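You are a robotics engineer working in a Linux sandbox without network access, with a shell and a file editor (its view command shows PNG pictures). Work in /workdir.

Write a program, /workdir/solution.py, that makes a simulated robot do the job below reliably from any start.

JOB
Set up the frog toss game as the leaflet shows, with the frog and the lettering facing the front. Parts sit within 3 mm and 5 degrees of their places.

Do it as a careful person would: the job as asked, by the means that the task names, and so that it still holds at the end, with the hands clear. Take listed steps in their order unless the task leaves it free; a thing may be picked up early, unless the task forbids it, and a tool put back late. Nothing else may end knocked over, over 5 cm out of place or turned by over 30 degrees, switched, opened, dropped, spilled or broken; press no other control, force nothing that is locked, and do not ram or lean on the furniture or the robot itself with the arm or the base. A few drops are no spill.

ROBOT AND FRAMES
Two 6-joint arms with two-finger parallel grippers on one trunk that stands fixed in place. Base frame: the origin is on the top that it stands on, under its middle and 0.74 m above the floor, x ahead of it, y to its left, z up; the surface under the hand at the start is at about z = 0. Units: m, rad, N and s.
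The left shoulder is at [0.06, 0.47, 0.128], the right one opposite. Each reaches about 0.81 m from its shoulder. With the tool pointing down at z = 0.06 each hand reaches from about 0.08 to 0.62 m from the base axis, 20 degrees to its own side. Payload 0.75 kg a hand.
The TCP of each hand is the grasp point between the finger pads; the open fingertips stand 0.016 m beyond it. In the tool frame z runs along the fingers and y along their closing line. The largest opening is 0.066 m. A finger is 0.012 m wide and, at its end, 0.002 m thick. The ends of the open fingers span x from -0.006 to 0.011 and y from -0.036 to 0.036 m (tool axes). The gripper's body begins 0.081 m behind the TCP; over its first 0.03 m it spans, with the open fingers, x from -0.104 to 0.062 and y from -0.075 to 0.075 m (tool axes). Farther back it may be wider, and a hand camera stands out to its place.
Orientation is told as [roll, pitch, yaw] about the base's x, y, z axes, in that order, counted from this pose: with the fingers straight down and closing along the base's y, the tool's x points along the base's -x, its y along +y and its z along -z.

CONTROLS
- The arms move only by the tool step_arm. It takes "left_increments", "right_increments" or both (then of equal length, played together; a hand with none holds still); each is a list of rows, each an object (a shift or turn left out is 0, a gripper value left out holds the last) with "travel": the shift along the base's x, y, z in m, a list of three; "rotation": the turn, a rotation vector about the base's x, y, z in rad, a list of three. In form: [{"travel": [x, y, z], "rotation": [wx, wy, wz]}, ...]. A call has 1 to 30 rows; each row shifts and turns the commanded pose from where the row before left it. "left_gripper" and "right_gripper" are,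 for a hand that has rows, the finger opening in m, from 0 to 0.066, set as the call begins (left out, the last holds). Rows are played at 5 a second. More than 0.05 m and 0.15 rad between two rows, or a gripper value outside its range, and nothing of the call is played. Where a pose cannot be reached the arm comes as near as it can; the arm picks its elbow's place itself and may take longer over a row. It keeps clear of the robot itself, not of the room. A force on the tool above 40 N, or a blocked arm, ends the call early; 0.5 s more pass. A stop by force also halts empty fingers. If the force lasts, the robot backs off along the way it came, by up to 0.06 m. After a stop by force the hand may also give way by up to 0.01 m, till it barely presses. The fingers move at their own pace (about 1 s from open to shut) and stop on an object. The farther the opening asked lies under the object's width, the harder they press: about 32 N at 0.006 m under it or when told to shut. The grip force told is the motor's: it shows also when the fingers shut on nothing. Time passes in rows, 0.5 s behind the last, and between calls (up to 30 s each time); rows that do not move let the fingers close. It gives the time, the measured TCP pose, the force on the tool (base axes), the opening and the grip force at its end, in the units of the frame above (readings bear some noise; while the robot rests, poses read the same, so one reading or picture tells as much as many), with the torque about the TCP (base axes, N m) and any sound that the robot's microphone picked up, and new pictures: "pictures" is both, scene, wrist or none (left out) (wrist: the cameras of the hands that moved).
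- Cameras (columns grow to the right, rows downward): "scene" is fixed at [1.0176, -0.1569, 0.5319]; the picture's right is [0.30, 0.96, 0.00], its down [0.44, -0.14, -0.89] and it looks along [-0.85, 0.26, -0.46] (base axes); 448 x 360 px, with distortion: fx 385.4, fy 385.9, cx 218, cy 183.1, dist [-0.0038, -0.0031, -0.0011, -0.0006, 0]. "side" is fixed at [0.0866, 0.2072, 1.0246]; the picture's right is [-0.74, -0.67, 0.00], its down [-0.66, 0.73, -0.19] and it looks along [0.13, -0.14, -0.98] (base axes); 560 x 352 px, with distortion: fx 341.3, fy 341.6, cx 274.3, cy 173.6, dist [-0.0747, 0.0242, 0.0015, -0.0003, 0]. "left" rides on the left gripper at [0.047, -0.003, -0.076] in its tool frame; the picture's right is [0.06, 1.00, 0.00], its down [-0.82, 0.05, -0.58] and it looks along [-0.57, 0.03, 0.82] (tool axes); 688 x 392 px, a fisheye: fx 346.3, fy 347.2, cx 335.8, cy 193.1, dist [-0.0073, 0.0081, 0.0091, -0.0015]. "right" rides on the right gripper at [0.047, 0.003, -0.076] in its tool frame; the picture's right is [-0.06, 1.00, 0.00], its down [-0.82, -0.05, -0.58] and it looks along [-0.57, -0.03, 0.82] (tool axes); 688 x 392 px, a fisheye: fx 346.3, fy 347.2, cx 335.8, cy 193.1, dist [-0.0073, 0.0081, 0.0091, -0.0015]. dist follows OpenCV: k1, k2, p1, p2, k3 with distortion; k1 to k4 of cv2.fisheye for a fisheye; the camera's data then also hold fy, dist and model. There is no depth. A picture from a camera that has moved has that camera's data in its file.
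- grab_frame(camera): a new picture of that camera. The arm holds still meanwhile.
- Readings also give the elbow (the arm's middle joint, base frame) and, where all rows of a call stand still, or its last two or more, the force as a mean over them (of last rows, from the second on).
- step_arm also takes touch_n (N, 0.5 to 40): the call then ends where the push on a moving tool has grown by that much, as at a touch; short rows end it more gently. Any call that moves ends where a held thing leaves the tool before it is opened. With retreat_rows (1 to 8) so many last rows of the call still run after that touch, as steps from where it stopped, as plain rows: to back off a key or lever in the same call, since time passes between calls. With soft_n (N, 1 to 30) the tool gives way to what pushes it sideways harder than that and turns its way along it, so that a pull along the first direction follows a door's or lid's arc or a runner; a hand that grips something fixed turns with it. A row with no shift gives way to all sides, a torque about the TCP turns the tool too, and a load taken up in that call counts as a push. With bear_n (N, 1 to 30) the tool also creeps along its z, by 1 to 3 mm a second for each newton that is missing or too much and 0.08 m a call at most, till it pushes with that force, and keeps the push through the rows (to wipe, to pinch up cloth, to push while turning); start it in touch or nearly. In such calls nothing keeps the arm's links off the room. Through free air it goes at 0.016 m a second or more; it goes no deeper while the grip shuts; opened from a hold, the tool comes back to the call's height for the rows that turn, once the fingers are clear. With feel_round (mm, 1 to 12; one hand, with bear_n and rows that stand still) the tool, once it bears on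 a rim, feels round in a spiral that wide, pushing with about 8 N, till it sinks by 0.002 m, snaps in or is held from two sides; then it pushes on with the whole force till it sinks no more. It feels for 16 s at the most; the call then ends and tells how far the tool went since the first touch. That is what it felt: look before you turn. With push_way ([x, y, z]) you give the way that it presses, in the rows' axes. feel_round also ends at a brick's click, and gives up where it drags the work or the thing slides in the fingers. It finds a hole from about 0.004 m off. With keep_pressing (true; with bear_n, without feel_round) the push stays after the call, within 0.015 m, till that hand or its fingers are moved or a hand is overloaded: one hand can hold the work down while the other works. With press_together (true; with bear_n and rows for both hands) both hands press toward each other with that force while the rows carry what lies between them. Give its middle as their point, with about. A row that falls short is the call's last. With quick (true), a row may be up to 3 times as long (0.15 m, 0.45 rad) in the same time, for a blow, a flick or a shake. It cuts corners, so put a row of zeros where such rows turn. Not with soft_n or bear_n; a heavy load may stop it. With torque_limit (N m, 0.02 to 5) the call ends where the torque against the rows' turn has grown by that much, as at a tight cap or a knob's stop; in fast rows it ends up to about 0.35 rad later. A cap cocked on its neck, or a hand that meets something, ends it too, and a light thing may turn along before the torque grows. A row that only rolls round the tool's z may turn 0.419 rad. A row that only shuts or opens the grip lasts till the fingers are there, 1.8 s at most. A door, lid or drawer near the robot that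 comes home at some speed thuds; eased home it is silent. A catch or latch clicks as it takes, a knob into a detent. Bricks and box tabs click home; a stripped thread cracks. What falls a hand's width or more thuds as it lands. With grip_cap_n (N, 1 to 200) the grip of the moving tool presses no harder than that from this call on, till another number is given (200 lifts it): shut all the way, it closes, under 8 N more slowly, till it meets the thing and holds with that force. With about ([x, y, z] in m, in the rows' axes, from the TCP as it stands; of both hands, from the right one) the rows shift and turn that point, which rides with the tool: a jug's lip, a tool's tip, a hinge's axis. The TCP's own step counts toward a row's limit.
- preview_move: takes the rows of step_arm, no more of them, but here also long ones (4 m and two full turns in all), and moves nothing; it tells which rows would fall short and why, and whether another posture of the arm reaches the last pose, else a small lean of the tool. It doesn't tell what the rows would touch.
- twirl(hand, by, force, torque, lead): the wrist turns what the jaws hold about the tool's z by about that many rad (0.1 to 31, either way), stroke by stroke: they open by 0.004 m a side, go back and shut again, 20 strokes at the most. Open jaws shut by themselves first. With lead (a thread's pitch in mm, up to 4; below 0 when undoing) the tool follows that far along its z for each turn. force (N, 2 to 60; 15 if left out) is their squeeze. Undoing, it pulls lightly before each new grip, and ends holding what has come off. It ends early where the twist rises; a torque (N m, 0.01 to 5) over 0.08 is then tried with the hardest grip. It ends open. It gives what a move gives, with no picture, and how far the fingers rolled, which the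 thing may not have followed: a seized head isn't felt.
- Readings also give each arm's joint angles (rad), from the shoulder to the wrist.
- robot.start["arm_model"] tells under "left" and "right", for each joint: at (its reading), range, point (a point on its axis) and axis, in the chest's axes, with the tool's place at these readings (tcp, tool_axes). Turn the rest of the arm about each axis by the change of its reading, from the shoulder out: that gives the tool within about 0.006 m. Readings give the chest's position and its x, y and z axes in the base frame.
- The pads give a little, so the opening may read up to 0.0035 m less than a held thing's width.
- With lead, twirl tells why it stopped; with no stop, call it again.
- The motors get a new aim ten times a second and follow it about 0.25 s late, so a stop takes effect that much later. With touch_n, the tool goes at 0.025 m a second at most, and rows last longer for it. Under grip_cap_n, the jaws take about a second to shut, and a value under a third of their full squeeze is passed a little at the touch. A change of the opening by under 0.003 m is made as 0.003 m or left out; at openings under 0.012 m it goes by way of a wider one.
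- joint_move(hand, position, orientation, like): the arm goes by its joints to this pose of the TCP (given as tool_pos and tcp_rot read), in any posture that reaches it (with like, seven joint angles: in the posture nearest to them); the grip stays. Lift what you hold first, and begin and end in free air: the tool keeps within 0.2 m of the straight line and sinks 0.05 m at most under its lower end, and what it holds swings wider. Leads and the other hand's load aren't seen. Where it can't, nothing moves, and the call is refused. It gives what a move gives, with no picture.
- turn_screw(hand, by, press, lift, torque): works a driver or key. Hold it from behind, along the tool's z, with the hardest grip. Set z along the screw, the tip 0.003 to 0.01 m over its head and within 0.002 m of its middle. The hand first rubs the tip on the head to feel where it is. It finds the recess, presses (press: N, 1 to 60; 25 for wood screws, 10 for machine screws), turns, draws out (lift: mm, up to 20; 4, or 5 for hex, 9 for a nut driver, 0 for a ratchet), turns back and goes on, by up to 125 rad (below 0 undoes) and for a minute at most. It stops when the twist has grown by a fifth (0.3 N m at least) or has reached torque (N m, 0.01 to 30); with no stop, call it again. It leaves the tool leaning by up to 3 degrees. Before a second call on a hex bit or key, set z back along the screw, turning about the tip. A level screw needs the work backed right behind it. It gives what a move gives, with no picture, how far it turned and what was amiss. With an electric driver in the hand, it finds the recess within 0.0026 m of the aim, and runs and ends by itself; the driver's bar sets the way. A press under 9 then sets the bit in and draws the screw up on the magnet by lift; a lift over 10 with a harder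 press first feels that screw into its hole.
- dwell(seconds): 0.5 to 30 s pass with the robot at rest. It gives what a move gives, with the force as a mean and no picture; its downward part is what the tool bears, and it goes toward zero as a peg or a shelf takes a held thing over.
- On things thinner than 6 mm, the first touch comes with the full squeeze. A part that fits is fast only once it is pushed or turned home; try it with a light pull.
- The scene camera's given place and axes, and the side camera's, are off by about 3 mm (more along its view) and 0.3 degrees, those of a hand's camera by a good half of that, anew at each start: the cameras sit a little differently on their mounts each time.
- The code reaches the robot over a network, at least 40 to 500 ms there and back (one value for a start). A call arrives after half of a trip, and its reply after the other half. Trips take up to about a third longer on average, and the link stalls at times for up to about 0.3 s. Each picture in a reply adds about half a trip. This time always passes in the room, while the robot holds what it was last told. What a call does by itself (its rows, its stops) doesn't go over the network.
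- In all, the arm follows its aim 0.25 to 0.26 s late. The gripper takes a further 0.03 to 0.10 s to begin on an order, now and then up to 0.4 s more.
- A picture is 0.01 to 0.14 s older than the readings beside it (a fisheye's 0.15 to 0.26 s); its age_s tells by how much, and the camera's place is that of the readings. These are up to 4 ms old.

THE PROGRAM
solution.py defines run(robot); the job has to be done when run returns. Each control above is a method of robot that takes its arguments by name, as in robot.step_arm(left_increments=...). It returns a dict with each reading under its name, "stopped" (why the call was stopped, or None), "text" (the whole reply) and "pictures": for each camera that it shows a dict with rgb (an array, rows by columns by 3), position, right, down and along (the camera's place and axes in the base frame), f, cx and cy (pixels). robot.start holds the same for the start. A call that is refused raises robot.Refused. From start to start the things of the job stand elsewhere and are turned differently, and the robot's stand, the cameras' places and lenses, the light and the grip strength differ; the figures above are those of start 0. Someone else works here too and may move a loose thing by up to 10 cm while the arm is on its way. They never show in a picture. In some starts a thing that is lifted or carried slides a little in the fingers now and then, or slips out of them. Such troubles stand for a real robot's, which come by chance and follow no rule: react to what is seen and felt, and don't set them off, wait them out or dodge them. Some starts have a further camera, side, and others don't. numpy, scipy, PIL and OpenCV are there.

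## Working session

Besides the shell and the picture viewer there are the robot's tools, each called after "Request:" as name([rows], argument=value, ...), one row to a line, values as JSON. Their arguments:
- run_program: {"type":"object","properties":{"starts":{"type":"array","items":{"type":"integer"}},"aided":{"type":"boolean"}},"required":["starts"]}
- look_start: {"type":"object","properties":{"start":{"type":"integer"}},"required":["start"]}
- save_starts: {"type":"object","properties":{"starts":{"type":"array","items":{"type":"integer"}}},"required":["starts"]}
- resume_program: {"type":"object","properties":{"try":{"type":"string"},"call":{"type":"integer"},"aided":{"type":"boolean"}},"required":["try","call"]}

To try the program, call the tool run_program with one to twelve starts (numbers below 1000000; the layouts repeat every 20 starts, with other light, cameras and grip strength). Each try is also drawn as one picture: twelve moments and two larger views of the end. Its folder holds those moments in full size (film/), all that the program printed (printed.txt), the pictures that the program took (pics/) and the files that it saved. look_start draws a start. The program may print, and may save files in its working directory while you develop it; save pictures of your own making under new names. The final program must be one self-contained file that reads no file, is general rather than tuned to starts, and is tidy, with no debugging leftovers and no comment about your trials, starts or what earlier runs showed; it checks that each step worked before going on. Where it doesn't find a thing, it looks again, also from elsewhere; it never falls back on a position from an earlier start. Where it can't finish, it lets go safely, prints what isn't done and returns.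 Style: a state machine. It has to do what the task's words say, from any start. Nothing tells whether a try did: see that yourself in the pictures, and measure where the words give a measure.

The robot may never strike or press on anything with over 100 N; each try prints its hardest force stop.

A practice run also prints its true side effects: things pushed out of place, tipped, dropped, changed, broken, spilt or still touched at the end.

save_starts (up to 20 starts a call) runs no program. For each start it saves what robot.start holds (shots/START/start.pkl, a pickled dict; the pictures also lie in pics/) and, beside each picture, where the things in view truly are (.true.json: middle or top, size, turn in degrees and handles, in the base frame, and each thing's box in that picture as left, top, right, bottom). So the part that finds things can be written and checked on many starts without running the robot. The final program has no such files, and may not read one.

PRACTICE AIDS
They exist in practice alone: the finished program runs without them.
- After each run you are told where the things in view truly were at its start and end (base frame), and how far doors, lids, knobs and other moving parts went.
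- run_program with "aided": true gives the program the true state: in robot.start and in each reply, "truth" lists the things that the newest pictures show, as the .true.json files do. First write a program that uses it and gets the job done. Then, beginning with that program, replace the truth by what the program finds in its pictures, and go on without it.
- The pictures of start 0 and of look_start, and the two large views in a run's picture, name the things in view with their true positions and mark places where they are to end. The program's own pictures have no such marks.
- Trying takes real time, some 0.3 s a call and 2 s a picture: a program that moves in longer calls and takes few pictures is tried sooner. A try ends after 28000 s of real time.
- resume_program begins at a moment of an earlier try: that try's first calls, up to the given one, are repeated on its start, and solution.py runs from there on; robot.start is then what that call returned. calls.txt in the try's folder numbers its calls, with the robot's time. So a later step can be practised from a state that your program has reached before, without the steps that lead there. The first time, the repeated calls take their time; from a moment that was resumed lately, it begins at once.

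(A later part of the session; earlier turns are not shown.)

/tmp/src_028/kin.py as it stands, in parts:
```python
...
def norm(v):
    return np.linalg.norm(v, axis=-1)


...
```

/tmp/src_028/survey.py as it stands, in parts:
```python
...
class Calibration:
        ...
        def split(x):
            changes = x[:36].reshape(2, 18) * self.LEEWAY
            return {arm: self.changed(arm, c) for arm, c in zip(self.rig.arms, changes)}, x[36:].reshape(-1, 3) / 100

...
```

Request:
run_program(starts=[212,213,214,215,216,217,218,219,220,221,222,223])

```text
start 212: the program ran to its end; ended at 825 s after 353 calls; force stops 0; side effects: none; picture: runs/029_start212/film.png
truly, at the start (base frame, m): game table middle [0.282, 0.004, 0.031], turned -172.0 degrees; back wall middle [0.332, 0.295, 0.083], turned 1.0 degrees; side wall middle [0.33, 0.245, 0.062], turned 1.0 degrees; side wall middle [0.331, 0.195, 0.062], turned 1.0 degrees; brass frog middle [0.439, -0.151, 0.021], turned 96.0 degrees; hoop middle [0.397, -0.33, 0.038], turned -91.0 degrees; hoop middle [0.312, -0.328, 0.038], turned -91.0 degrees; mill stand middle [0.283, -0.15, 0.02], turned -171.0 degrees; mill wheel middle [0.218, -0.283, 0.023], turned 119.0 degrees; target board middle [0.308, -0.285, 0.015], turned -91.0 degrees; wall board middle [0.333, 0.245, 0.021], turned -89.0 degrees; frog game leaflet middle [0.62, 0.023, 0.133], turned -89.0 degrees
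truly, at the end (base frame, m): game table middle [0.282, 0.004, 0.031], turned -172.0 degrees; back wall middle [0.297, -0.099, 0.118], turned -172.0 degrees; side wall middle [0.156, -0.011, 0.097], turned -82.0 degrees; side wall middle [0.406, 0.026, 0.097], turned -82.0 degrees; brass frog middle [0.288, -0.038, 0.08], turned -172.0 degrees; hoop middle [0.197, 0.041, 0.077], turned -172.0 degrees; hoop middle [0.352, 0.063, 0.077], turned -171.0 degrees; mill stand middle [0.275, 0.052, 0.078], turned 8.0 degrees; mill wheel middle [0.274, 0.052, 0.098], turned 98.0 degrees; target board middle [0.307, -0.286, 0.015], turned -91.0 degrees; wall board middle [0.333, 0.245, 0.021], turned -89.0 degrees
The frog toss game is set up.

start 213: the program ran to its end; ended at 730 s after 334 calls; force stops 0; side effects: none; picture: runs/029_start213/film.png
truly, at the start (base frame, m): game table middle [0.268, 0.054, 0.031], turned 82.0 degrees; back wall middle [0.28, 0.363, 0.083], turned 0.0 degrees; side wall middle [0.277, 0.313, 0.062], turned 0.0 degrees; side wall middle [0.277, 0.263, 0.062], turned 0.0 degrees; brass frog middle [0.336, -0.241, 0.047], turned -96.0 degrees; hoop middle [0.328, -0.326, 0.038], turned -96.0 degrees; hoop middle [0.244, -0.316, 0.038], turned -96.0 degrees; mill stand middle [0.236, -0.204, 0.04], turned 158.0 degrees; mill wheel middle [0.154, -0.263, 0.023], turned -137.0 degrees; frog game leaflet middle [0.562, 0.076, 0.133], turned -92.0 degrees; target board middle [0.244, -0.273, 0.015], turned -96.0 degrees; wall board middle [0.28, 0.313, 0.021], turned -90.0 degrees
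truly, at the end (base frame, m): game table middle [0.267, 0.054, 0.031], turned 82.0 degrees; back wall middle [0.164, 0.068, 0.118], turned 82.0 degrees; side wall middle [0.253, -0.071, 0.097], turned 172.0 degrees; side wall middle [0.288, 0.179, 0.097], turned 172.0 degrees; brass frog middle [0.225, 0.06, 0.08], turned 82.0 degrees; hoop middle [0.304, -0.03, 0.077], turned -98.0 degrees; hoop middle [0.325, 0.125, 0.077], turned -98.0 degrees; mill stand middle [0.315, 0.048, 0.078], turned -98.0 degrees; mill wheel middle [0.315, 0.046, 0.098], turned 173.0 degrees; wall board middle [0.28, 0.313, 0.021], turned -90.0 degrees; target board middle [0.243, -0.273, 0.015], turned -96.0 degrees
The frog toss game is set up.

start 214: the program ran to its end; ended at 663 s after 328 calls; force stops 0; side effects: none; picture: runs/029_start214/film.png
truly, at the start (base frame, m): game table middle [0.359, 0.064, 0.031], turned 91.0 degrees; back wall middle [0.372, 0.364, 0.083], turned -7.0 degrees; side wall middle [0.363, 0.315, 0.062], turned -7.0 degrees; side wall middle [0.357, 0.266, 0.062], turned -7.0 degrees; brass frog middle [0.491, -0.141, 0.036], turned 61.0 degrees; hoop middle [0.457, -0.283, 0.038], turned -90.0 degrees; hoop middle [0.372, -0.283, 0.038], turned -90.0 degrees; mill stand middle [0.306, -0.143, 0.034], turned -78.0 degrees; mill wheel middle [0.277, -0.24, 0.023], turned 132.0 degrees; target board middle [0.367, -0.24, 0.015], turned -90.0 degrees; wall board middle [0.366, 0.315, 0.021], turned -97.0 degrees; frog game leaflet middle [0.662, 0.042, 0.133], turned -88.0 degrees
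truly, at the end (base frame, m): game table middle [0.359, 0.064, 0.031], turned 91.0 degrees; back wall middle [0.255, 0.062, 0.118], turned 91.0 degrees; side wall middle [0.365, -0.062, 0.097], turned -179.0 degrees; side wall middle [0.36, 0.19, 0.097], turned -179.0 degrees; brass frog middle [0.316, 0.064, 0.08], turned 91.0 degrees; hoop middle [0.409, -0.013, 0.077], turned -89.0 degrees; hoop middle [0.406, 0.144, 0.077], turned -89.0 degrees; mill stand middle [0.408, 0.065, 0.078], turned -89.0 degrees; mill wheel middle [0.407, 0.066, 0.098], turned 1.0 degrees; wall board middle [0.366, 0.315, 0.021], turned -97.0 degrees; target board middle [0.366, -0.24, 0.015], turned -90.0 degrees
The frog toss game is set up.

start 215: the program ran to its end; ended at 656 s after 319 calls; force stops 0; side effects: none; picture: runs/029_start215/film.png
truly, at the start (base frame, m): game table middle [0.257, 0.1, 0.031], turned 176.0 degrees; back wall middle [0.328, 0.409, 0.083], turned 2.0 degrees; side wall middle [0.327, 0.359, 0.062], turned 2.0 degrees; side wall middle [0.328, 0.309, 0.062], turned 2.0 degrees; brass frog middle [0.483, -0.179, 0.021], turned 173.0 degrees; hoop middle [0.366, -0.26, 0.038], turned -99.0 degrees; hoop middle [0.282, -0.246, 0.038], turned -99.0 degrees; mill stand middle [0.29, -0.162, 0.041], turned -99.0 degrees; mill wheel middle [0.195, -0.189, 0.023], turned 159.0 degrees; target board middle [0.283, -0.203, 0.015], turned -99.0 degrees; frog game leaflet middle [0.602, 0.183, 0.133], turned -87.0 degrees; wall board middle [0.33, 0.359, 0.021], turned -88.0 degrees
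truly, at the end (base frame, m): game table middle [0.257, 0.1, 0.031], turned 176.0 degrees; back wall middle [0.249, -0.004, 0.118], turned 176.0 degrees; side wall middle [0.131, 0.113, 0.097], turned -94.0 degrees; side wall middle [0.383, 0.094, 0.097], turned -94.0 degrees; brass frog middle [0.254, 0.057, 0.08], turned 175.0 degrees; hoop middle [0.339, 0.142, 0.077], turned -4.0 degrees; hoop middle [0.183, 0.154, 0.077], turned -4.0 degrees; mill stand middle [0.26, 0.148, 0.078], turned -4.0 degrees; mill wheel middle [0.261, 0.148, 0.098], turned 86.0 degrees; wall board middle [0.33, 0.359, 0.021], turned -88.0 degrees; target board middle [0.283, -0.203, 0.015], turned -99.0 degrees
The frog toss game is set up.

start 216: the program ran to its end; ended at 766 s after 373 calls; force stops 0; side effects: none; picture: runs/029_start216/film.png
truly, at the start (base frame, m): game table middle [0.263, 0.115, 0.031], turned -85.0 degrees; back wall middle [0.342, 0.408, 0.083], turned 0.0 degrees; side wall middle [0.339, 0.358, 0.062], turned 0.0 degrees; side wall middle [0.339, 0.308, 0.062], turned 0.0 degrees; brass frog middle [0.368, -0.057, 0.021], turned 109.0 degrees; hoop middle [0.394, -0.254, 0.038], turned -93.0 degrees; hoop middle [0.309, -0.25, 0.038], turned -93.0 degrees; mill stand middle [0.305, -0.142, 0.041], turned -103.0 degrees; mill wheel middle [0.216, -0.203, 0.023], turned -141.0 degrees; target board middle [0.306, -0.207, 0.015], turned -93.0 degrees; wall board middle [0.342, 0.358, 0.021], turned -90.0 degrees; frog game leaflet middle [0.6, 0.09, 0.133], turned -90.0 degrees
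truly, at the end (base frame, m): game table middle [0.263, 0.115, 0.031], turned -85.0 degrees; back wall middle [0.367, 0.124, 0.118], turned -85.0 degrees; side wall middle [0.271, -0.01, 0.097], turned 5.0 degrees; side wall middle [0.248, 0.241, 0.097], turned 5.0 degrees; brass frog middle [0.305, 0.119, 0.08], turned -85.0 degrees; hoop middle [0.222, 0.034, 0.077], turned -85.0 degrees; hoop middle [0.208, 0.189, 0.077], turned -85.0 degrees; mill stand middle [0.215, 0.111, 0.078], turned 95.0 degrees; mill wheel middle [0.215, 0.112, 0.098], turned 5.0 degrees; wall board middle [0.342, 0.358, 0.021], turned -90.0 degrees; target board middle [0.306, -0.207, 0.015], turned -93.0 degrees
Trouble: the frog is not seen in the hand
The frog toss game is set up.

start 217: the program ran to its end; ended at 713 s after 312 calls; force stops 0; side effects: none; picture: runs/029_start217/film.png
truly, at the start (base frame, m): game table middle [0.335, 0.04, 0.031], turned -144.0 degrees; back wall middle [0.372, 0.363, 0.083], turned -1.0 degrees; side wall middle [0.369, 0.313, 0.062], turned -1.0 degrees; side wall middle [0.368, 0.263, 0.062], turned -1.0 degrees; brass frog middle [0.44, -0.227, 0.047], turned -95.0 degrees; hoop middle [0.435, -0.312, 0.038], turned -95.0 degrees; hoop middle [0.35, -0.305, 0.038], turned -95.0 degrees; mill stand middle [0.353, -0.219, 0.041], turned -95.0 degrees; mill wheel middle [0.259, -0.254, 0.023], turned -138.0 degrees; target board middle [0.349, -0.261, 0.015], turned -95.0 degrees; wall board middle [0.372, 0.313, 0.021], turned -91.0 degrees; frog game leaflet middle [0.656, 0.002, 0.133], turned -92.0 degrees
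truly, at the end (base frame, m): game table middle [0.335, 0.04, 0.031], turned -144.0 degrees; back wall middle [0.397, -0.044, 0.118], turned -144.0 degrees; side wall middle [0.232, -0.033, 0.097], turned -54.0 degrees; side wall middle [0.435, 0.117, 0.097], turned -54.0 degrees; brass frog middle [0.361, 0.006, 0.08], turned -143.0 degrees; hoop middle [0.243, 0.032, 0.077], turned 36.0 degrees; hoop middle [0.369, 0.125, 0.077], turned 36.0 degrees; mill stand middle [0.307, 0.079, 0.078], turned 36.0 degrees; mill wheel middle [0.308, 0.08, 0.098], turned -54.0 degrees; wall board middle [0.372, 0.313, 0.021], turned -91.0 degrees; target board middle [0.347, -0.261, 0.015], turned -95.0 degrees
The frog toss game is set up.

start 218: the program ran to its end; ended at 721 s after 310 calls; force stops 0; side effects: none; picture: runs/029_start218/film.png
truly, at the start (base frame, m): game table middle [0.288, 0.103, 0.031], turned -91.0 degrees; back wall middle [0.315, 0.412, 0.083], turned 1.0 degrees; side wall middle [0.313, 0.362, 0.062], turned 1.0 degrees; side wall middle [0.314, 0.312, 0.062], turned 1.0 degrees; brass frog middle [0.45, -0.046, 0.022], turned -22.0 degrees; hoop middle [0.365, -0.237, 0.038], turned -83.0 degrees; hoop middle [0.28, -0.248, 0.038], turned -83.0 degrees; mill stand middle [0.225, -0.095, 0.028], turned -2.0 degrees; mill wheel middle [0.181, -0.217, 0.023], turned 145.0 degrees; target board middle [0.27, -0.206, 0.015], turned -83.0 degrees; frog game leaflet middle [0.594, 0.179, 0.133], turned -85.0 degrees; wall board middle [0.316, 0.362, 0.021], turned -89.0 degrees
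truly, at the end (base frame, m): game table middle [0.288, 0.103, 0.031], turned -91.0 degrees; back wall middle [0.392, 0.1, 0.118], turned -91.0 degrees; side wall middle [0.283, -0.023, 0.097], turned -1.0 degrees; side wall middle [0.288, 0.229, 0.097], turned -1.0 degrees; brass frog middle [0.331, 0.101, 0.08], turned -92.0 degrees; hoop middle [0.239, 0.026, 0.077], turned 89.0 degrees; hoop middle [0.242, 0.182, 0.077], turned 89.0 degrees; mill stand middle [0.24, 0.103, 0.078], turned -91.0 degrees; mill wheel middle [0.24, 0.103, 0.098], turned -1.0 degrees; wall board middle [0.316, 0.362, 0.021], turned -89.0 degrees; target board middle [0.269, -0.206, 0.015], turned -83.0 degrees
The frog toss game is set up.

start 219: the program ran to its end; ended at 649 s after 328 calls; force stops 0; side effects: none; picture: runs/029_start219/film.png
truly, at the start (base frame, m): game table middle [0.243, 0.069, 0.031], turned -87.0 degrees; back wall middle [0.288, 0.361, 0.083], turned -2.0 degrees; side wall middle [0.283, 0.311, 0.062], turned -2.0 degrees; side wall middle [0.281, 0.261, 0.062], turned -2.0 degrees; brass frog middle [0.313, -0.202, 0.047], turned -88.0 degrees; hoop middle [0.318, -0.287, 0.038], turned -88.0 degrees; hoop middle [0.233, -0.29, 0.038], turned -88.0 degrees; mill stand middle [0.2, -0.111, 0.02], turned -1.0 degrees; mill wheel middle [0.136, -0.25, 0.023], turned -135.0 degrees; target board middle [0.226, -0.247, 0.015], turned -88.0 degrees; frog game leaflet middle [0.57, 0.002, 0.133], turned -90.0 degrees; wall board middle [0.286, 0.311, 0.021], turned -92.0 degrees
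truly, at the end (base frame, m): game table middle [0.243, 0.069, 0.031], turned -87.0 degrees; back wall middle [0.346, 0.074, 0.118], turned -87.0 degrees; side wall middle [0.247, -0.057, 0.097], turned 3.0 degrees; side wall middle [0.233, 0.195, 0.097], turned 3.0 degrees; brass frog middle [0.286, 0.071, 0.08], turned -87.0 degrees; hoop middle [0.199, -0.012, 0.077], turned -87.0 degrees; hoop middle [0.191, 0.145, 0.077], turned -87.0 degrees; mill stand middle [0.195, 0.067, 0.078], turned -87.0 degrees; mill wheel middle [0.195, 0.068, 0.098], turned 3.0 degrees; wall board middle [0.286, 0.311, 0.021], turned -92.0 degrees; target board middle [0.225, -0.247, 0.015], turned -88.0 degrees
The frog toss game is set up.

start 220: the program ran to its end; ended at 712 s after 326 calls; force stops 0; side effects: none; picture: runs/029_start220/film.png
truly, at the start (base frame, m): game table middle [0.277, 0.105, 0.031], turned -74.0 degrees; back wall middle [0.32, 0.41, 0.083], turned 0.0 degrees; side wall middle [0.317, 0.36, 0.062], turned 0.0 degrees; side wall middle [0.317, 0.31, 0.062], turned 0.0 degrees; brass frog middle [0.451, -0.199, 0.024], turned 91.0 degrees; hoop middle [0.34, -0.277, 0.038], turned -98.0 degrees; hoop middle [0.256, -0.265, 0.038], turned -98.0 degrees; mill stand middle [0.253, -0.149, 0.037], turned 110.0 degrees; mill wheel middle [0.168, -0.209, 0.023], turned -145.0 degrees; target board middle [0.257, -0.222, 0.015], turned -98.0 degrees; frog game leaflet middle [0.604, 0.072, 0.133], turned -95.0 degrees; wall board middle [0.32, 0.36, 0.021], turned -90.0 degrees
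truly, at the end (base frame, m): game table middle [0.277, 0.105, 0.031], turned -74.0 degrees; back wall middle [0.377, 0.134, 0.118], turned -74.0 degrees; side wall middle [0.31, -0.016, 0.097], turned 16.0 degrees; side wall middle [0.238, 0.225, 0.097], turned 16.0 degrees; brass frog middle [0.319, 0.117, 0.08], turned -74.0 degrees; hoop middle [0.253, 0.017, 0.077], turned -74.0 degrees; hoop middle [0.209, 0.167, 0.077], turned 107.0 degrees; mill stand middle [0.231, 0.092, 0.078], turned 106.0 degrees; mill wheel middle [0.231, 0.092, 0.098], turned 16.0 degrees; wall board middle [0.32, 0.36, 0.021], turned -90.0 degrees; target board middle [0.258, -0.213, 0.015], turned -99.0 degrees
The frog toss game is set up.

start 221: the program ran to its end; ended at 983 s after 388 calls; force stops 0; side effects: none; picture: runs/029_start221/film.png
truly, at the start (base frame, m): game table middle [0.329, 0.01, 0.031], turned -84.0 degrees; back wall middle [0.382, 0.314, 0.083], turned -3.0 degrees; side wall middle [0.376, 0.264, 0.062], turned -3.0 degrees; side wall middle [0.373, 0.215, 0.062], turned -3.0 degrees; brass frog middle [0.51, -0.185, 0.021], turned -149.0 degrees; hoop middle [0.44, -0.336, 0.038], turned -89.0 degrees; hoop middle [0.355, -0.337, 0.038], turned -89.0 degrees; mill stand middle [0.27, -0.197, 0.034], turned -88.0 degrees; mill wheel middle [0.259, -0.297, 0.023], turned 124.0 degrees; target board middle [0.349, -0.295, 0.015], turned -89.0 degrees; wall board middle [0.379, 0.264, 0.021], turned -93.0 degrees; frog game leaflet middle [0.65, 0.009, 0.133], turned -92.0 degrees
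truly, at the end (base frame, m): game table middle [0.328, 0.01, 0.031], turned -84.0 degrees; back wall middle [0.432, 0.021, 0.118], turned -84.0 degrees; side wall middle [0.339, -0.115, 0.097], turned 6.0 degrees; side wall middle [0.312, 0.135, 0.097], turned 6.0 degrees; brass frog middle [0.371, 0.015, 0.08], turned -84.0 degrees; hoop middle [0.289, -0.073, 0.077], turned 96.0 degrees; hoop middle [0.272, 0.083, 0.077], turned 96.0 degrees; mill stand middle [0.28, 0.005, 0.078], turned 96.0 degrees; mill wheel middle [0.28, 0.005, 0.098], turned -174.0 degrees; target board middle [0.348, -0.296, 0.015], turned -89.0 degrees; wall board middle [0.379, 0.265, 0.021], turned -93.0 degrees
Trouble: the frog slipped out of the right hand
Trouble: the frog slipped out of the right hand
The frog toss game is set up.

start 222: the program ran to its end; ended at 930 s after 416 calls; force stops 0; side effects: none; picture: runs/029_start222/film.png
truly, at the start (base frame, m): game table middle [0.233, 0.064, 0.031], turned 2.0 degrees; back wall middle [0.276, 0.355, 0.083], turned 3.0 degrees; side wall middle [0.276, 0.305, 0.062], turned 3.0 degrees; side wall middle [0.279, 0.255, 0.062], turned 3.0 degrees; brass frog middle [0.348, -0.093, 0.022], turned -1.0 degrees; hoop middle [0.327, -0.278, 0.038], turned -80.0 degrees; hoop middle [0.243, -0.293, 0.038], turned -80.0 degrees; mill stand middle [0.226, -0.102, 0.02], turned 161.0 degrees; mill wheel middle [0.143, -0.266, 0.023], turned 133.0 degrees; target board middle [0.231, -0.251, 0.015], turned -80.0 degrees; frog game leaflet middle [0.559, 0.141, 0.133], turned -93.0 degrees; wall board middle [0.279, 0.305, 0.021], turned -87.0 degrees
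truly, at the end (base frame, m): game table middle [0.233, 0.064, 0.031], turned 2.0 degrees; back wall middle [0.229, 0.168, 0.118], turned 2.0 degrees; side wall middle [0.108, 0.056, 0.097], turned 92.0 degrees; side wall middle [0.359, 0.066, 0.097], turned 92.0 degrees; brass frog middle [0.231, 0.107, 0.08], turned 2.0 degrees; hoop middle [0.157, 0.013, 0.077], turned 2.0 degrees; hoop middle [0.313, 0.019, 0.077], turned 2.0 degrees; mill stand middle [0.235, 0.016, 0.078], turned 2.0 degrees; mill wheel middle [0.236, 0.016, 0.098], turned 92.0 degrees; wall board middle [0.279, 0.305, 0.021], turned -87.0 degrees; target board middle [0.231, -0.251, 0.015], turned -80.0 degrees
The frog toss game is set up.

start 223: the program ran to its end; ended at 707 s after 313 calls; force stops 0; side effects: none; picture: runs/029_start223/film.png
truly, at the start (base frame, m): game table middle [0.33, 0.042, 0.031], turned -91.0 degrees; back wall middle [0.372, 0.364, 0.083], turned -6.0 degrees; side wall middle [0.364, 0.314, 0.062], turned -6.0 degrees; side wall middle [0.359, 0.264, 0.062], turned -6.0 degrees; brass frog middle [0.421, -0.144, 0.036], turned 175.0 degrees; hoop middle [0.411, -0.282, 0.038], turned -95.0 degrees; hoop middle [0.326, -0.274, 0.038], turned -95.0 degrees; mill stand middle [0.328, -0.189, 0.041], turned -95.0 degrees; mill wheel middle [0.235, -0.224, 0.023], turned 157.0 degrees; target board middle [0.325, -0.231, 0.015], turned -95.0 degrees; wall board middle [0.367, 0.314, 0.021], turned -96.0 degrees; frog game leaflet middle [0.659, 0.072, 0.133], turned -87.0 degrees
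truly, at the end (base frame, m): game table middle [0.33, 0.042, 0.031], turned -91.0 degrees; back wall middle [0.435, 0.04, 0.118], turned -91.0 degrees; side wall middle [0.325, -0.084, 0.097], turned -1.0 degrees; side wall middle [0.329, 0.168, 0.097], turned -1.0 degrees; brass frog middle [0.374, 0.042, 0.08], turned -91.0 degrees; hoop middle [0.281, -0.035, 0.077], turned -91.0 degrees; hoop middle [0.284, 0.121, 0.077], turned -91.0 degrees; mill stand middle [0.283, 0.043, 0.078], turned -91.0 degrees; mill wheel middle [0.283, 0.044, 0.098], turned -1.0 degrees; wall board middle [0.367, 0.314, 0.021], turned -96.0 degrees; target board middle [0.324, -0.231, 0.015], turned -95.0 degrees
The frog toss game is set up.
```

```bash
cd /workdir; ls runs/029_start221 runs/029_start221/film; cat runs/029_start221/printed.txt | tail -5; ls *.py | tr '\n' ' '
```

```text
runs/029_start221:
calls.txt
film
film.png
pics
printed.txt
solution.py

runs/029_start221/film:
00_0s.png
01_44s.png
02_77s.png
03_118s.png
04_157s.png
05_237s.png
06_298s.png
07_420s.png
08_525s.png
09_734s.png
10_865s.png
11_983s.png
Trouble: the frog slipped out of the right hand
Trouble: the frog slipped out of the right hand
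The frog toss game is set up.
a1.py a2.py a3.py a4.py c1.py c2.py c3.py d1.py d2.py d3.py d4.py d5.py d6.py d7.py dbg.py dg.py dropsim.py e1.py e10.py e11.py e2.py e3.py e4.py e5.py e6.py e7.py e8.py e9.py ed.py f1.py f2.py f3.py l1.py lg.py m2.py m3.py m4.py m_board.py m_finger.py m_frog.py m_hoop.py m_stand.py m_wall.py m_wheel.py mkresume.py mont.py mt.py nolog.py o1.py off.py p1.py r1.py s1.py s2.py s3.py show.py solution.py t1.py t10.py t2.py t3.py t4.py t5.py t6.py t7.py t8.py t9.py t_table.py w1.py wrap.py x1.py x2.py x3.py x4.py x5.py x6.py x7.py xb.py 
```

View /workdir/runs/029_start221/film.png

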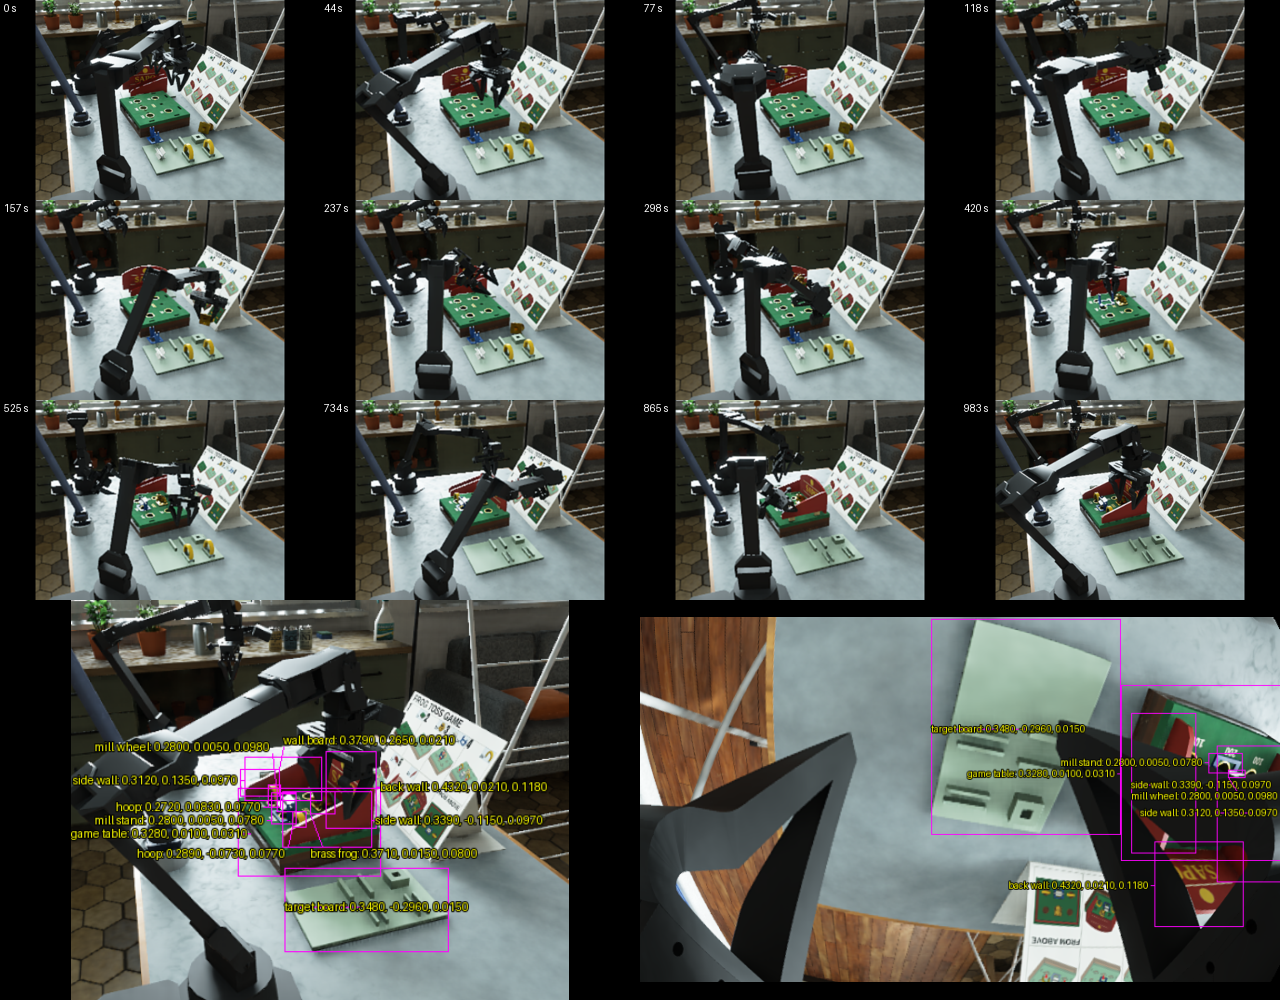

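```bash
cd /workdir && cat > chk.py <<'E'
# usage: python chk.py < lines "start: table x y yaw | back x y z yaw | side | side | frog | hoop | hoop | stand | wheel"
import sys,numpy as np
P=dict(back=[(0,104,118,0,360)],side=[(-126,-4,97,90,360),(126,-4,97,90,360)],frog=[(0,42.5,80,0,360)],hoop=[(-78,-48,77,0,180),(78,-48,77,0,180)],stand=[(0,-48,78,0,180)],wheel=[(0,-48,98,90,180)])
names='back side side frog hoop hoop stand wheel'.split()
for line in sys.stdin:
    if not line.strip(): continue
    s,r=line.split(':');g=[np.array(list(map(float,x.split()))) for x in r.split('|')]
    t=g[0];a=np.radians(t[2]);R=np.array([[np.cos(a),np.sin(a)],[-np.sin(a),np.cos(a)]]);out=[]
    for n,p in zip(names,g[1:]):
        q=np.r_[R@(p[:2]-t[:2]),p[2]]
        e=min((np.linalg.norm(q-w[:3]),abs((p[3]-t[2]-w[3]+w[4]/2)%w[4]-w[4]/2)) for w in P[n]);out.append(e)
    out=np.array(out);print(s,'worst %.1f mm (%s), %.0f deg'%(out[:,0].max(),names[out[:,0].argmax()],out[:,1].max()))
E
python chk.py <<'E'
212: 282 4 -172|297 -99 118 -172|156 -11 97 -82|406 26 97 -82|288 -38 80 -172|197 41 77 -172|352 63 77 -171|275 52 78 8|274 52 98 98
213: 267 54 82|164 68 118 82|253 -71 97 172|288 179 97 172|225 60 80 82|304 -30 77 -98|325 125 77 -98|315 48 78 -98|315 46 98 173
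214: 359 64 91|255 62 118 91|365 -62 97 -179|360 190 97 -179|316 64 80 91|409 -13 77 -89|406 144 77 -89|408 65 78 -89|407 66 98 1
215: 257 100 176|249 -4 118 176|131 113 97 -94|383 94 97 -94|254 57 80 175|339 142 77 -4|183 154 77 -4|260 148 78 -4|261 148 98 86
216: 263 115 -85|367 124 118 -85|271 -10 97 5|248 241 97 5|305 119 80 -85|222 34 77 -85|208 189 77 -85|215 111 78 95|215 112 98 5
217: 335 40 -144|397 -44 118 -144|232 -33 97 -54|435 117 97 -54|361 6 80 -143|243 32 77 36|369 125 77 36|307 79 78 36|308 80 98 -54
218: 288 103 -91|392 100 118 -91|283 -23 97 -1|288 229 97 -1|331 101 80 -92|239 26 77 89|242 182 77 89|240 103 78 -91|240 103 98 -1
219: 243 69 -87|346 74 118 -87|247 -57 97 3|233 195 97 3|286 71 80 -87|199 -12 77 -87|191 145 77 -87|195 67 78 -87|195 68 98 3
220: 277 105 -74|377 134 118 -74|310 -16 97 16|238 225 97 16|319 117 80 -74|253 17 77 -74|209 167 77 107|231 92 78 106|231 92 98 16
221: 328 10 -84|432 21 118 -84|339 -115 97 6|312 135 97 6|371 15 80 -84|289 -73 77 96|272 83 77 96|280 5 78 96|280 5 98 -174
222: 233 64 2|229 168 118 2|108 56 97 92|359 66 97 92|231 107 80 2|157 13 77 2|313 19 77 2|235 16 78 2|236 16 98 92
223: 330 42 -91|435 40 118 -91|325 -84 97 -1|329 168 97 -1|374 42 80 -91|281 -35 77 -91|284 121 77 -91|283 43 78 -91|283 44 98 -1
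E
```

```text
212 worst 1.6 mm (side), 1 deg
213 worst 1.4 mm (wheel), 1 deg
214 worst 1.2 mm (hoop), 0 deg
215 worst 1.2 mm (side), 1 deg
216 worst 1.3 mm (side), 0 deg
217 worst 2.5 mm (side), 1 deg
218 worst 1.8 mm (side), 1 deg
219 worst 1.5 mm (wheel), 0 deg
220 worst 2.4 mm (side), 1 deg
221 worst 1.9 mm (side), 0 deg
222 worst 1.6 mm (side), 0 deg
223 worst 1.7 mm (frog), 0 deg
```

Request:
run_program(starts=[224,225,226,227,228,229,230,231,307,312,316,302])

```text
start 224: the program ran to its end; ended at 802 s after 377 calls; force stops 0; side effects: none; picture: runs/030_start224/film.png
truly, at the start (base frame, m): game table middle [0.34, 0.013, 0.031], turned 93.0 degrees; back wall middle [0.37, 0.31, 0.083], turned 0.0 degrees; side wall middle [0.367, 0.26, 0.062], turned 0.0 degrees; side wall middle [0.367, 0.21, 0.062], turned 0.0 degrees; brass frog middle [0.532, -0.252, 0.021], turned 139.0 degrees; hoop middle [0.443, -0.326, 0.038], turned -89.0 degrees; hoop middle [0.358, -0.328, 0.038], turned -89.0 degrees; mill stand middle [0.376, -0.16, 0.02], turned -177.0 degrees; mill wheel middle [0.263, -0.287, 0.023], turned 118.0 degrees; target board middle [0.353, -0.285, 0.015], turned -89.0 degrees; wall board middle [0.37, 0.26, 0.021], turned -90.0 degrees; frog game leaflet middle [0.658, 0.015, 0.133], turned -87.0 degrees
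truly, at the end (base frame, m): game table middle [0.34, 0.013, 0.031], turned 93.0 degrees; back wall middle [0.236, 0.008, 0.118], turned 93.0 degrees; side wall middle [0.349, -0.113, 0.097], turned -177.0 degrees; side wall middle [0.336, 0.139, 0.097], turned -177.0 degrees; brass frog middle [0.298, 0.011, 0.08], turned 93.0 degrees; hoop middle [0.392, -0.062, 0.077], turned 93.0 degrees; hoop middle [0.384, 0.094, 0.077], turned -87.0 degrees; mill stand middle [0.388, 0.016, 0.078], turned 93.0 degrees; mill wheel middle [0.388, 0.016, 0.098], turned 3.0 degrees; target board middle [0.351, -0.286, 0.015], turned -89.0 degrees; wall board middle [0.37, 0.26, 0.021], turned -90.0 degrees
The frog toss game is set up.

start 225: the program ran to its end; ended at 836 s after 383 calls; force stops 0; side effects: none; picture: runs/030_start225/film.png
truly, at the start (base frame, m): game table middle [0.358, 0.109, 0.031], turned -89.0 degrees; back wall middle [0.371, 0.411, 0.083], turned 5.0 degrees; side wall middle [0.372, 0.361, 0.062], turned 5.0 degrees; side wall middle [0.377, 0.311, 0.062], turned 5.0 degrees; brass frog middle [0.508, -0.093, 0.021], turned -152.0 degrees; hoop middle [0.454, -0.263, 0.038], turned -94.0 degrees; hoop middle [0.37, -0.257, 0.038], turned -94.0 degrees; mill stand middle [0.371, -0.172, 0.041], turned -94.0 degrees; mill wheel middle [0.278, -0.207, 0.023], turned 161.0 degrees; target board middle [0.368, -0.214, 0.015], turned -94.0 degrees; wall board middle [0.375, 0.361, 0.021], turned -85.0 degrees; frog game leaflet middle [0.665, 0.11, 0.133], turned -93.0 degrees
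truly, at the end (base frame, m): game table middle [0.358, 0.109, 0.031], turned -89.0 degrees; back wall middle [0.462, 0.111, 0.118], turned -89.0 degrees; side wall middle [0.358, -0.017, 0.097], turned 1.0 degrees; side wall middle [0.352, 0.235, 0.097], turned 1.0 degrees; brass frog middle [0.401, 0.11, 0.08], turned -87.0 degrees; hoop middle [0.312, 0.03, 0.077], turned -89.0 degrees; hoop middle [0.309, 0.186, 0.077], turned -88.0 degrees; mill stand middle [0.311, 0.108, 0.078], turned -89.0 degrees; mill wheel middle [0.31, 0.109, 0.098], turned 1.0 degrees; wall board middle [0.375, 0.361, 0.021], turned -85.0 degrees; target board middle [0.367, -0.214, 0.015], turned -95.0 degrees
Trouble: the second hoop slipped out of the right hand
The frog toss game is set up.

start 226: the program ran to its end; ended at 753 s after 317 calls; force stops 0; side effects: none; picture: runs/030_start226/film.png
truly, at the start (base frame, m): game table middle [0.249, 0.065, 0.031], turned -3.0 degrees; back wall middle [0.28, 0.36, 0.083], turned 6.0 degrees; side wall middle [0.282, 0.31, 0.062], turned 6.0 degrees; side wall middle [0.287, 0.26, 0.062], turned 6.0 degrees; brass frog middle [0.329, -0.198, 0.047], turned -86.0 degrees; hoop middle [0.338, -0.283, 0.038], turned -86.0 degrees; hoop middle [0.253, -0.289, 0.038], turned -86.0 degrees; mill stand middle [0.166, -0.135, 0.034], turned -80.0 degrees; mill wheel middle [0.155, -0.254, 0.023], turned -128.0 degrees; frog game leaflet middle [0.559, 0.08, 0.133], turned -87.0 degrees; target board middle [0.245, -0.247, 0.015], turned -86.0 degrees; wall board middle [0.285, 0.31, 0.021], turned -84.0 degrees
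truly, at the end (base frame, m): game table middle [0.249, 0.065, 0.031], turned -3.0 degrees; back wall middle [0.255, 0.169, 0.118], turned -3.0 degrees; side wall middle [0.124, 0.069, 0.097], turned 87.0 degrees; side wall middle [0.375, 0.055, 0.097], turned 87.0 degrees; brass frog middle [0.251, 0.108, 0.08], turned -3.0 degrees; hoop middle [0.324, 0.012, 0.077], turned -3.0 degrees; hoop middle [0.169, 0.021, 0.077], turned -3.0 degrees; mill stand middle [0.246, 0.016, 0.078], turned 177.0 degrees; mill wheel middle [0.247, 0.016, 0.098], turned -93.0 degrees; wall board middle [0.285, 0.311, 0.021], turned -84.0 degrees; target board middle [0.244, -0.248, 0.015], turned -86.0 degrees
The frog toss game is set up.

start 227: the program ran to its end; ended at 776 s after 342 calls; force stops 0; side effects: none; picture: runs/030_start227/film.png
truly, at the start (base frame, m): game table middle [0.32, 0.088, 0.031], turned 173.0 degrees; back wall middle [0.366, 0.395, 0.083], turned 12.0 degrees; side wall middle [0.374, 0.346, 0.062], turned 12.0 degrees; side wall middle [0.384, 0.297, 0.062], turned 12.0 degrees; brass frog middle [0.471, -0.073, 0.021], turned 82.0 degrees; hoop middle [0.42, -0.244, 0.038], turned -96.0 degrees; hoop middle [0.336, -0.234, 0.038], turned -96.0 degrees; mill stand middle [0.331, -0.123, 0.036], turned -88.0 degrees; mill wheel middle [0.246, -0.182, 0.023], turned 129.0 degrees; target board middle [0.335, -0.191, 0.015], turned -96.0 degrees; wall board middle [0.377, 0.347, 0.021], turned -78.0 degrees; frog game leaflet middle [0.656, 0.052, 0.133], turned -91.0 degrees
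truly, at the end (base frame, m): game table middle [0.32, 0.088, 0.031], turned 173.0 degrees; back wall middle [0.307, -0.015, 0.118], turned 173.0 degrees; side wall middle [0.195, 0.107, 0.097], turned -97.0 degrees; side wall middle [0.445, 0.076, 0.097], turned -97.0 degrees; brass frog middle [0.314, 0.046, 0.08], turned 173.0 degrees; hoop middle [0.403, 0.127, 0.077], turned -7.0 degrees; hoop middle [0.248, 0.145, 0.077], turned -7.0 degrees; mill stand middle [0.325, 0.136, 0.078], turned 173.0 degrees; mill wheel middle [0.325, 0.136, 0.098], turned 83.0 degrees; wall board middle [0.377, 0.347, 0.021], turned -78.0 degrees; target board middle [0.335, -0.191, 0.015], turned -96.0 degrees
The frog toss game is set up.

start 228: the program ran to its end; ended at 685 s after 333 calls; force stops 0; side effects: none; picture: runs/030_start228/film.png
truly, at the start (base frame, m): game table middle [0.327, 0.121, 0.031], turned -90.0 degrees; back wall middle [0.361, 0.412, 0.083], turned 3.0 degrees; side wall middle [0.36, 0.362, 0.062], turned 3.0 degrees; side wall middle [0.363, 0.312, 0.062], turned 3.0 degrees; brass frog middle [0.448, -0.187, 0.047], turned -102.0 degrees; hoop middle [0.432, -0.27, 0.038], turned -102.0 degrees; hoop middle [0.349, -0.253, 0.038], turned -102.0 degrees; mill stand middle [0.342, -0.086, 0.028], turned 147.0 degrees; mill wheel middle [0.265, -0.192, 0.023], turned -149.0 degrees; target board middle [0.353, -0.21, 0.015], turned -102.0 degrees; wall board middle [0.363, 0.362, 0.021], turned -87.0 degrees; frog game leaflet middle [0.652, 0.121, 0.133], turned -84.0 degrees
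truly, at the end (base frame, m): game table middle [0.327, 0.121, 0.031], turned -90.0 degrees; back wall middle [0.431, 0.121, 0.118], turned -90.0 degrees; side wall middle [0.323, -0.005, 0.097], turned 0.0 degrees; side wall middle [0.324, 0.247, 0.097], turned 0.0 degrees; brass frog middle [0.37, 0.121, 0.08], turned -90.0 degrees; hoop middle [0.279, 0.043, 0.077], turned -90.0 degrees; hoop middle [0.279, 0.2, 0.077], turned -90.0 degrees; mill stand middle [0.279, 0.121, 0.078], turned 90.0 degrees; mill wheel middle [0.279, 0.122, 0.098], turned 0.0 degrees; wall board middle [0.363, 0.362, 0.021], turned -87.0 degrees; target board middle [0.352, -0.212, 0.015], turned -102.0 degrees
The frog toss game is set up.

start 229: the program ran to its end; ended at 659 s after 313 calls; force stops 0; side effects: none; picture: runs/030_start229/film.png
truly, at the start (base frame, m): game table middle [0.207, 0.049, 0.031], turned -80.0 degrees; back wall middle [0.274, 0.352, 0.083], turned -1.0 degrees; side wall middle [0.27, 0.302, 0.062], turned -1.0 degrees; side wall middle [0.269, 0.252, 0.062], turned -1.0 degrees; brass frog middle [0.352, -0.227, 0.047], turned -93.0 degrees; hoop middle [0.349, -0.312, 0.038], turned -93.0 degrees; hoop middle [0.265, -0.307, 0.038], turned -93.0 degrees; mill stand middle [0.264, -0.222, 0.041], turned -93.0 degrees; mill wheel middle [0.172, -0.258, 0.023], turned -137.0 degrees; frog game leaflet middle [0.574, 0.001, 0.133], turned -89.0 degrees; target board middle [0.262, -0.263, 0.015], turned -93.0 degrees; wall board middle [0.273, 0.302, 0.021], turned -91.0 degrees
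truly, at the end (base frame, m): game table middle [0.207, 0.049, 0.031], turned -80.0 degrees; back wall middle [0.309, 0.067, 0.118], turned -80.0 degrees; side wall middle [0.225, -0.076, 0.097], turned 10.0 degrees; side wall middle [0.182, 0.173, 0.097], turned 10.0 degrees; brass frog middle [0.249, 0.056, 0.08], turned -80.0 degrees; hoop middle [0.173, -0.035, 0.077], turned -80.0 degrees; hoop middle [0.146, 0.118, 0.077], turned -80.0 degrees; mill stand middle [0.16, 0.041, 0.078], turned 100.0 degrees; mill wheel middle [0.159, 0.041, 0.098], turned 10.0 degrees; wall board middle [0.273, 0.302, 0.021], turned -91.0 degrees; target board middle [0.26, -0.264, 0.015], turned -94.0 degrees
The frog toss game is set up.

start 230: the program ran to its end; ended at 711 s after 349 calls; force stops 0; side effects: none; picture: runs/030_start230/film.png
truly, at the start (base frame, m): game table middle [0.35, 0.048, 0.031], turned -85.0 degrees; back wall middle [0.312, 0.349, 0.083], turned -2.0 degrees; side wall middle [0.307, 0.299, 0.062], turned -2.0 degrees; side wall middle [0.305, 0.249, 0.062], turned -2.0 degrees; brass frog middle [0.443, -0.155, 0.036], turned -94.0 degrees; hoop middle [0.405, -0.296, 0.038], turned -88.0 degrees; hoop middle [0.32, -0.299, 0.038], turned -88.0 degrees; mill stand middle [0.267, -0.129, 0.02], turned -1.0 degrees; mill wheel middle [0.223, -0.26, 0.023], turned 120.0 degrees; target board middle [0.313, -0.256, 0.015], turned -88.0 degrees; frog game leaflet middle [0.613, 0.032, 0.133], turned -90.0 degrees; wall board middle [0.31, 0.299, 0.021], turned -92.0 degrees
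truly, at the end (base frame, m): game table middle [0.35, 0.048, 0.031], turned -85.0 degrees; back wall middle [0.454, 0.058, 0.118], turned -85.0 degrees; side wall middle [0.358, -0.078, 0.097], turned 5.0 degrees; side wall middle [0.335, 0.173, 0.097], turned 5.0 degrees; brass frog middle [0.393, 0.052, 0.08], turned -85.0 degrees; hoop middle [0.31, -0.034, 0.077], turned 95.0 degrees; hoop middle [0.295, 0.121, 0.077], turned 95.0 degrees; mill stand middle [0.302, 0.043, 0.078], turned 96.0 degrees; mill wheel middle [0.303, 0.043, 0.098], turned -174.0 degrees; wall board middle [0.31, 0.299, 0.021], turned -92.0 degrees; target board middle [0.313, -0.256, 0.015], turned -88.0 degrees
The frog toss game is set up.

start 231: the program ran to its end; ended at 778 s after 357 calls; force stops 0; side effects: none; picture: runs/030_start231/film.png
truly, at the start (base frame, m): game table middle [0.375, 0.031, 0.031], turned -70.0 degrees; back wall middle [0.362, 0.363, 0.083], turned -5.0 degrees; side wall middle [0.355, 0.314, 0.062], turned -5.0 degrees; side wall middle [0.351, 0.264, 0.062], turned -5.0 degrees; brass frog middle [0.532, -0.244, 0.024], turned 76.0 degrees; hoop middle [0.438, -0.308, 0.038], turned -92.0 degrees; hoop middle [0.353, -0.306, 0.038], turned -92.0 degrees; mill stand middle [0.35, -0.22, 0.041], turned -92.0 degrees; mill wheel middle [0.259, -0.26, 0.023], turned 163.0 degrees; target board middle [0.349, -0.262, 0.015], turned -92.0 degrees; wall board middle [0.358, 0.313, 0.021], turned -95.0 degrees; frog game leaflet middle [0.665, 0.101, 0.133], turned -92.0 degrees
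truly, at the end (base frame, m): game table middle [0.375, 0.031, 0.031], turned -70.0 degrees; back wall middle [0.473, 0.066, 0.118], turned -70.0 degrees; side wall middle [0.415, -0.089, 0.097], turned 20.0 degrees; side wall middle [0.33, 0.149, 0.097], turned 20.0 degrees; brass frog middle [0.415, 0.045, 0.08], turned -70.0 degrees; hoop middle [0.356, -0.058, 0.077], turned 110.0 degrees; hoop middle [0.303, 0.088, 0.077], turned -70.0 degrees; mill stand middle [0.33, 0.015, 0.078], turned -70.0 degrees; mill wheel middle [0.33, 0.015, 0.098], turned 20.0 degrees; wall board middle [0.358, 0.313, 0.021], turned -95.0 degrees; target board middle [0.348, -0.263, 0.015], turned -92.0 degrees
Trouble: no free way for the right hand
The frog toss game is set up.

start 307: the program ran to its end; ended at 807 s after 357 calls; force stops 0; side effects: none; picture: runs/030_start307/film.png
truly, at the start (base frame, m): game table middle [0.32, 0.088, 0.031], turned 173.0 degrees; back wall middle [0.366, 0.395, 0.083], turned 12.0 degrees; side wall middle [0.374, 0.346, 0.062], turned 12.0 degrees; side wall middle [0.384, 0.297, 0.062], turned 12.0 degrees; brass frog middle [0.471, -0.073, 0.021], turned 82.0 degrees; hoop middle [0.42, -0.244, 0.038], turned -96.0 degrees; hoop middle [0.336, -0.235, 0.038], turned -96.0 degrees; mill stand middle [0.331, -0.123, 0.036], turned -88.0 degrees; mill wheel middle [0.246, -0.182, 0.023], turned 129.0 degrees; target board middle [0.335, -0.191, 0.015], turned -96.0 degrees; wall board middle [0.377, 0.346, 0.021], turned -78.0 degrees; frog game leaflet middle [0.656, 0.051, 0.133], turned -91.0 degrees
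truly, at the end (base frame, m): game table middle [0.32, 0.088, 0.031], turned 173.0 degrees; back wall middle [0.307, -0.015, 0.118], turned 173.0 degrees; side wall middle [0.195, 0.106, 0.097], turned -97.0 degrees; side wall middle [0.445, 0.076, 0.097], turned -97.0 degrees; brass frog middle [0.315, 0.045, 0.08], turned 173.0 degrees; hoop middle [0.403, 0.126, 0.077], turned -7.0 degrees; hoop middle [0.248, 0.145, 0.077], turned -7.0 degrees; mill stand middle [0.325, 0.136, 0.078], turned 173.0 degrees; mill wheel middle [0.324, 0.136, 0.098], turned -96.0 degrees; wall board middle [0.377, 0.347, 0.021], turned -78.0 degrees; target board middle [0.335, -0.192, 0.015], turned -96.0 degrees
The frog toss game is set up.

start 312: the program ran to its end; ended at 1011 s after 414 calls; force stops 0; side effects: none; picture: runs/030_start312/film.png
truly, at the start (base frame, m): game table middle [0.282, 0.004, 0.031], turned -172.0 degrees; back wall middle [0.332, 0.295, 0.083], turned 1.0 degrees; side wall middle [0.33, 0.245, 0.062], turned 1.0 degrees; side wall middle [0.331, 0.195, 0.062], turned 1.0 degrees; brass frog middle [0.439, -0.151, 0.021], turned 96.0 degrees; hoop middle [0.397, -0.33, 0.038], turned -91.0 degrees; hoop middle [0.312, -0.328, 0.038], turned -91.0 degrees; mill stand middle [0.283, -0.15, 0.02], turned -171.0 degrees; mill wheel middle [0.218, -0.283, 0.023], turned 119.0 degrees; target board middle [0.308, -0.285, 0.015], turned -91.0 degrees; wall board middle [0.333, 0.245, 0.021], turned -89.0 degrees; frog game leaflet middle [0.62, 0.023, 0.133], turned -89.0 degrees
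truly, at the end (base frame, m): game table middle [0.282, 0.004, 0.031], turned -172.0 degrees; back wall middle [0.297, -0.099, 0.118], turned -172.0 degrees; side wall middle [0.157, -0.01, 0.097], turned -82.0 degrees; side wall middle [0.406, 0.025, 0.097], turned -82.0 degrees; brass frog middle [0.288, -0.039, 0.08], turned -172.0 degrees; hoop middle [0.197, 0.04, 0.077], turned -172.0 degrees; hoop middle [0.352, 0.063, 0.077], turned 8.0 degrees; mill stand middle [0.275, 0.052, 0.078], turned -172.0 degrees; mill wheel middle [0.275, 0.052, 0.098], turned -82.0 degrees; target board middle [0.307, -0.286, 0.015], turned -91.0 degrees; wall board middle [0.333, 0.245, 0.021], turned -89.0 degrees
Trouble: there is no way to take the mill stand
Trouble: the second hoop slipped out of the right hand
Trouble: the second hoop is no longer where it was
The frog toss game is set up.

start 316: the program ran to its end; ended at 847 s after 329 calls; force stops 0; side effects: none; picture: runs/030_start316/film.png
truly, at the start (base frame, m): game table middle [0.263, 0.115, 0.031], turned -85.0 degrees; back wall middle [0.342, 0.408, 0.083], turned 0.0 degrees; side wall middle [0.339, 0.358, 0.062], turned 0.0 degrees; side wall middle [0.339, 0.308, 0.062], turned 0.0 degrees; brass frog middle [0.368, -0.057, 0.021], turned 109.0 degrees; hoop middle [0.394, -0.254, 0.038], turned -93.0 degrees; hoop middle [0.309, -0.25, 0.038], turned -93.0 degrees; mill stand middle [0.305, -0.142, 0.041], turned -103.0 degrees; mill wheel middle [0.216, -0.203, 0.023], turned -141.0 degrees; target board middle [0.306, -0.207, 0.015], turned -93.0 degrees; frog game leaflet middle [0.6, 0.09, 0.133], turned -90.0 degrees; wall board middle [0.342, 0.358, 0.021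], turned -90.0 degrees
truly, at the end (base frame, m): game table middle [0.263, 0.115, 0.031], turned -85.0 degrees; back wall middle [0.367, 0.124, 0.118], turned -85.0 degrees; side wall middle [0.271, -0.01, 0.097], turned 5.0 degrees; side wall middle [0.249, 0.241, 0.097], turned 5.0 degrees; brass frog middle [0.306, 0.119, 0.08], turned -85.0 degrees; hoop middle [0.222, 0.034, 0.077], turned -85.0 degrees; hoop middle [0.209, 0.189, 0.077], turned -85.0 degrees; mill stand middle [0.215, 0.111, 0.078], turned -85.0 degrees; mill wheel middle [0.214, 0.112, 0.098], turned 5.0 degrees; wall board middle [0.342, 0.358, 0.021], turned -90.0 degrees; target board middle [0.305, -0.207, 0.015], turned -93.0 degrees
Trouble: the second hoop slipped out of the right hand
The frog toss game is set up.

start 302: the program ran to its end; ended at 841 s after 333 calls; force stops 0; side effects: none; picture: runs/030_start302/film.png
truly, at the start (base frame, m): game table middle [0.233, 0.064, 0.031], turned 2.0 degrees; back wall middle [0.276, 0.355, 0.083], turned 3.0 degrees; side wall middle [0.276, 0.305, 0.062], turned 3.0 degrees; side wall middle [0.279, 0.255, 0.062], turned 3.0 degrees; brass frog middle [0.348, -0.093, 0.022], turned -1.0 degrees; hoop middle [0.327, -0.278, 0.038], turned -80.0 degrees; hoop middle [0.243, -0.293, 0.038], turned -80.0 degrees; mill stand middle [0.226, -0.102, 0.02], turned 161.0 degrees; mill wheel middle [0.143, -0.266, 0.023], turned 133.0 degrees; target board middle [0.231, -0.251, 0.015], turned -80.0 degrees; frog game leaflet middle [0.559, 0.141, 0.133], turned -93.0 degrees; wall board middle [0.279, 0.305, 0.021], turned -87.0 degrees
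truly, at the end (base frame, m): game table middle [0.233, 0.064, 0.031], turned 2.0 degrees; back wall middle [0.229, 0.168, 0.118], turned 2.0 degrees; side wall middle [0.107, 0.056, 0.097], turned 92.0 degrees; side wall middle [0.359, 0.066, 0.097], turned 92.0 degrees; brass frog middle [0.232, 0.107, 0.08], turned 3.0 degrees; hoop middle [0.157, 0.013, 0.077], turned -178.0 degrees; hoop middle [0.313, 0.019, 0.077], turned 3.0 degrees; mill stand middle [0.235, 0.017, 0.078], turned 2.0 degrees; mill wheel middle [0.236, 0.016, 0.098], turned 92.0 degrees; wall board middle [0.279, 0.306, 0.021], turned -87.0 degrees; target board middle [0.231, -0.251, 0.015], turned -80.0 degrees
The frog toss game is set up.
```

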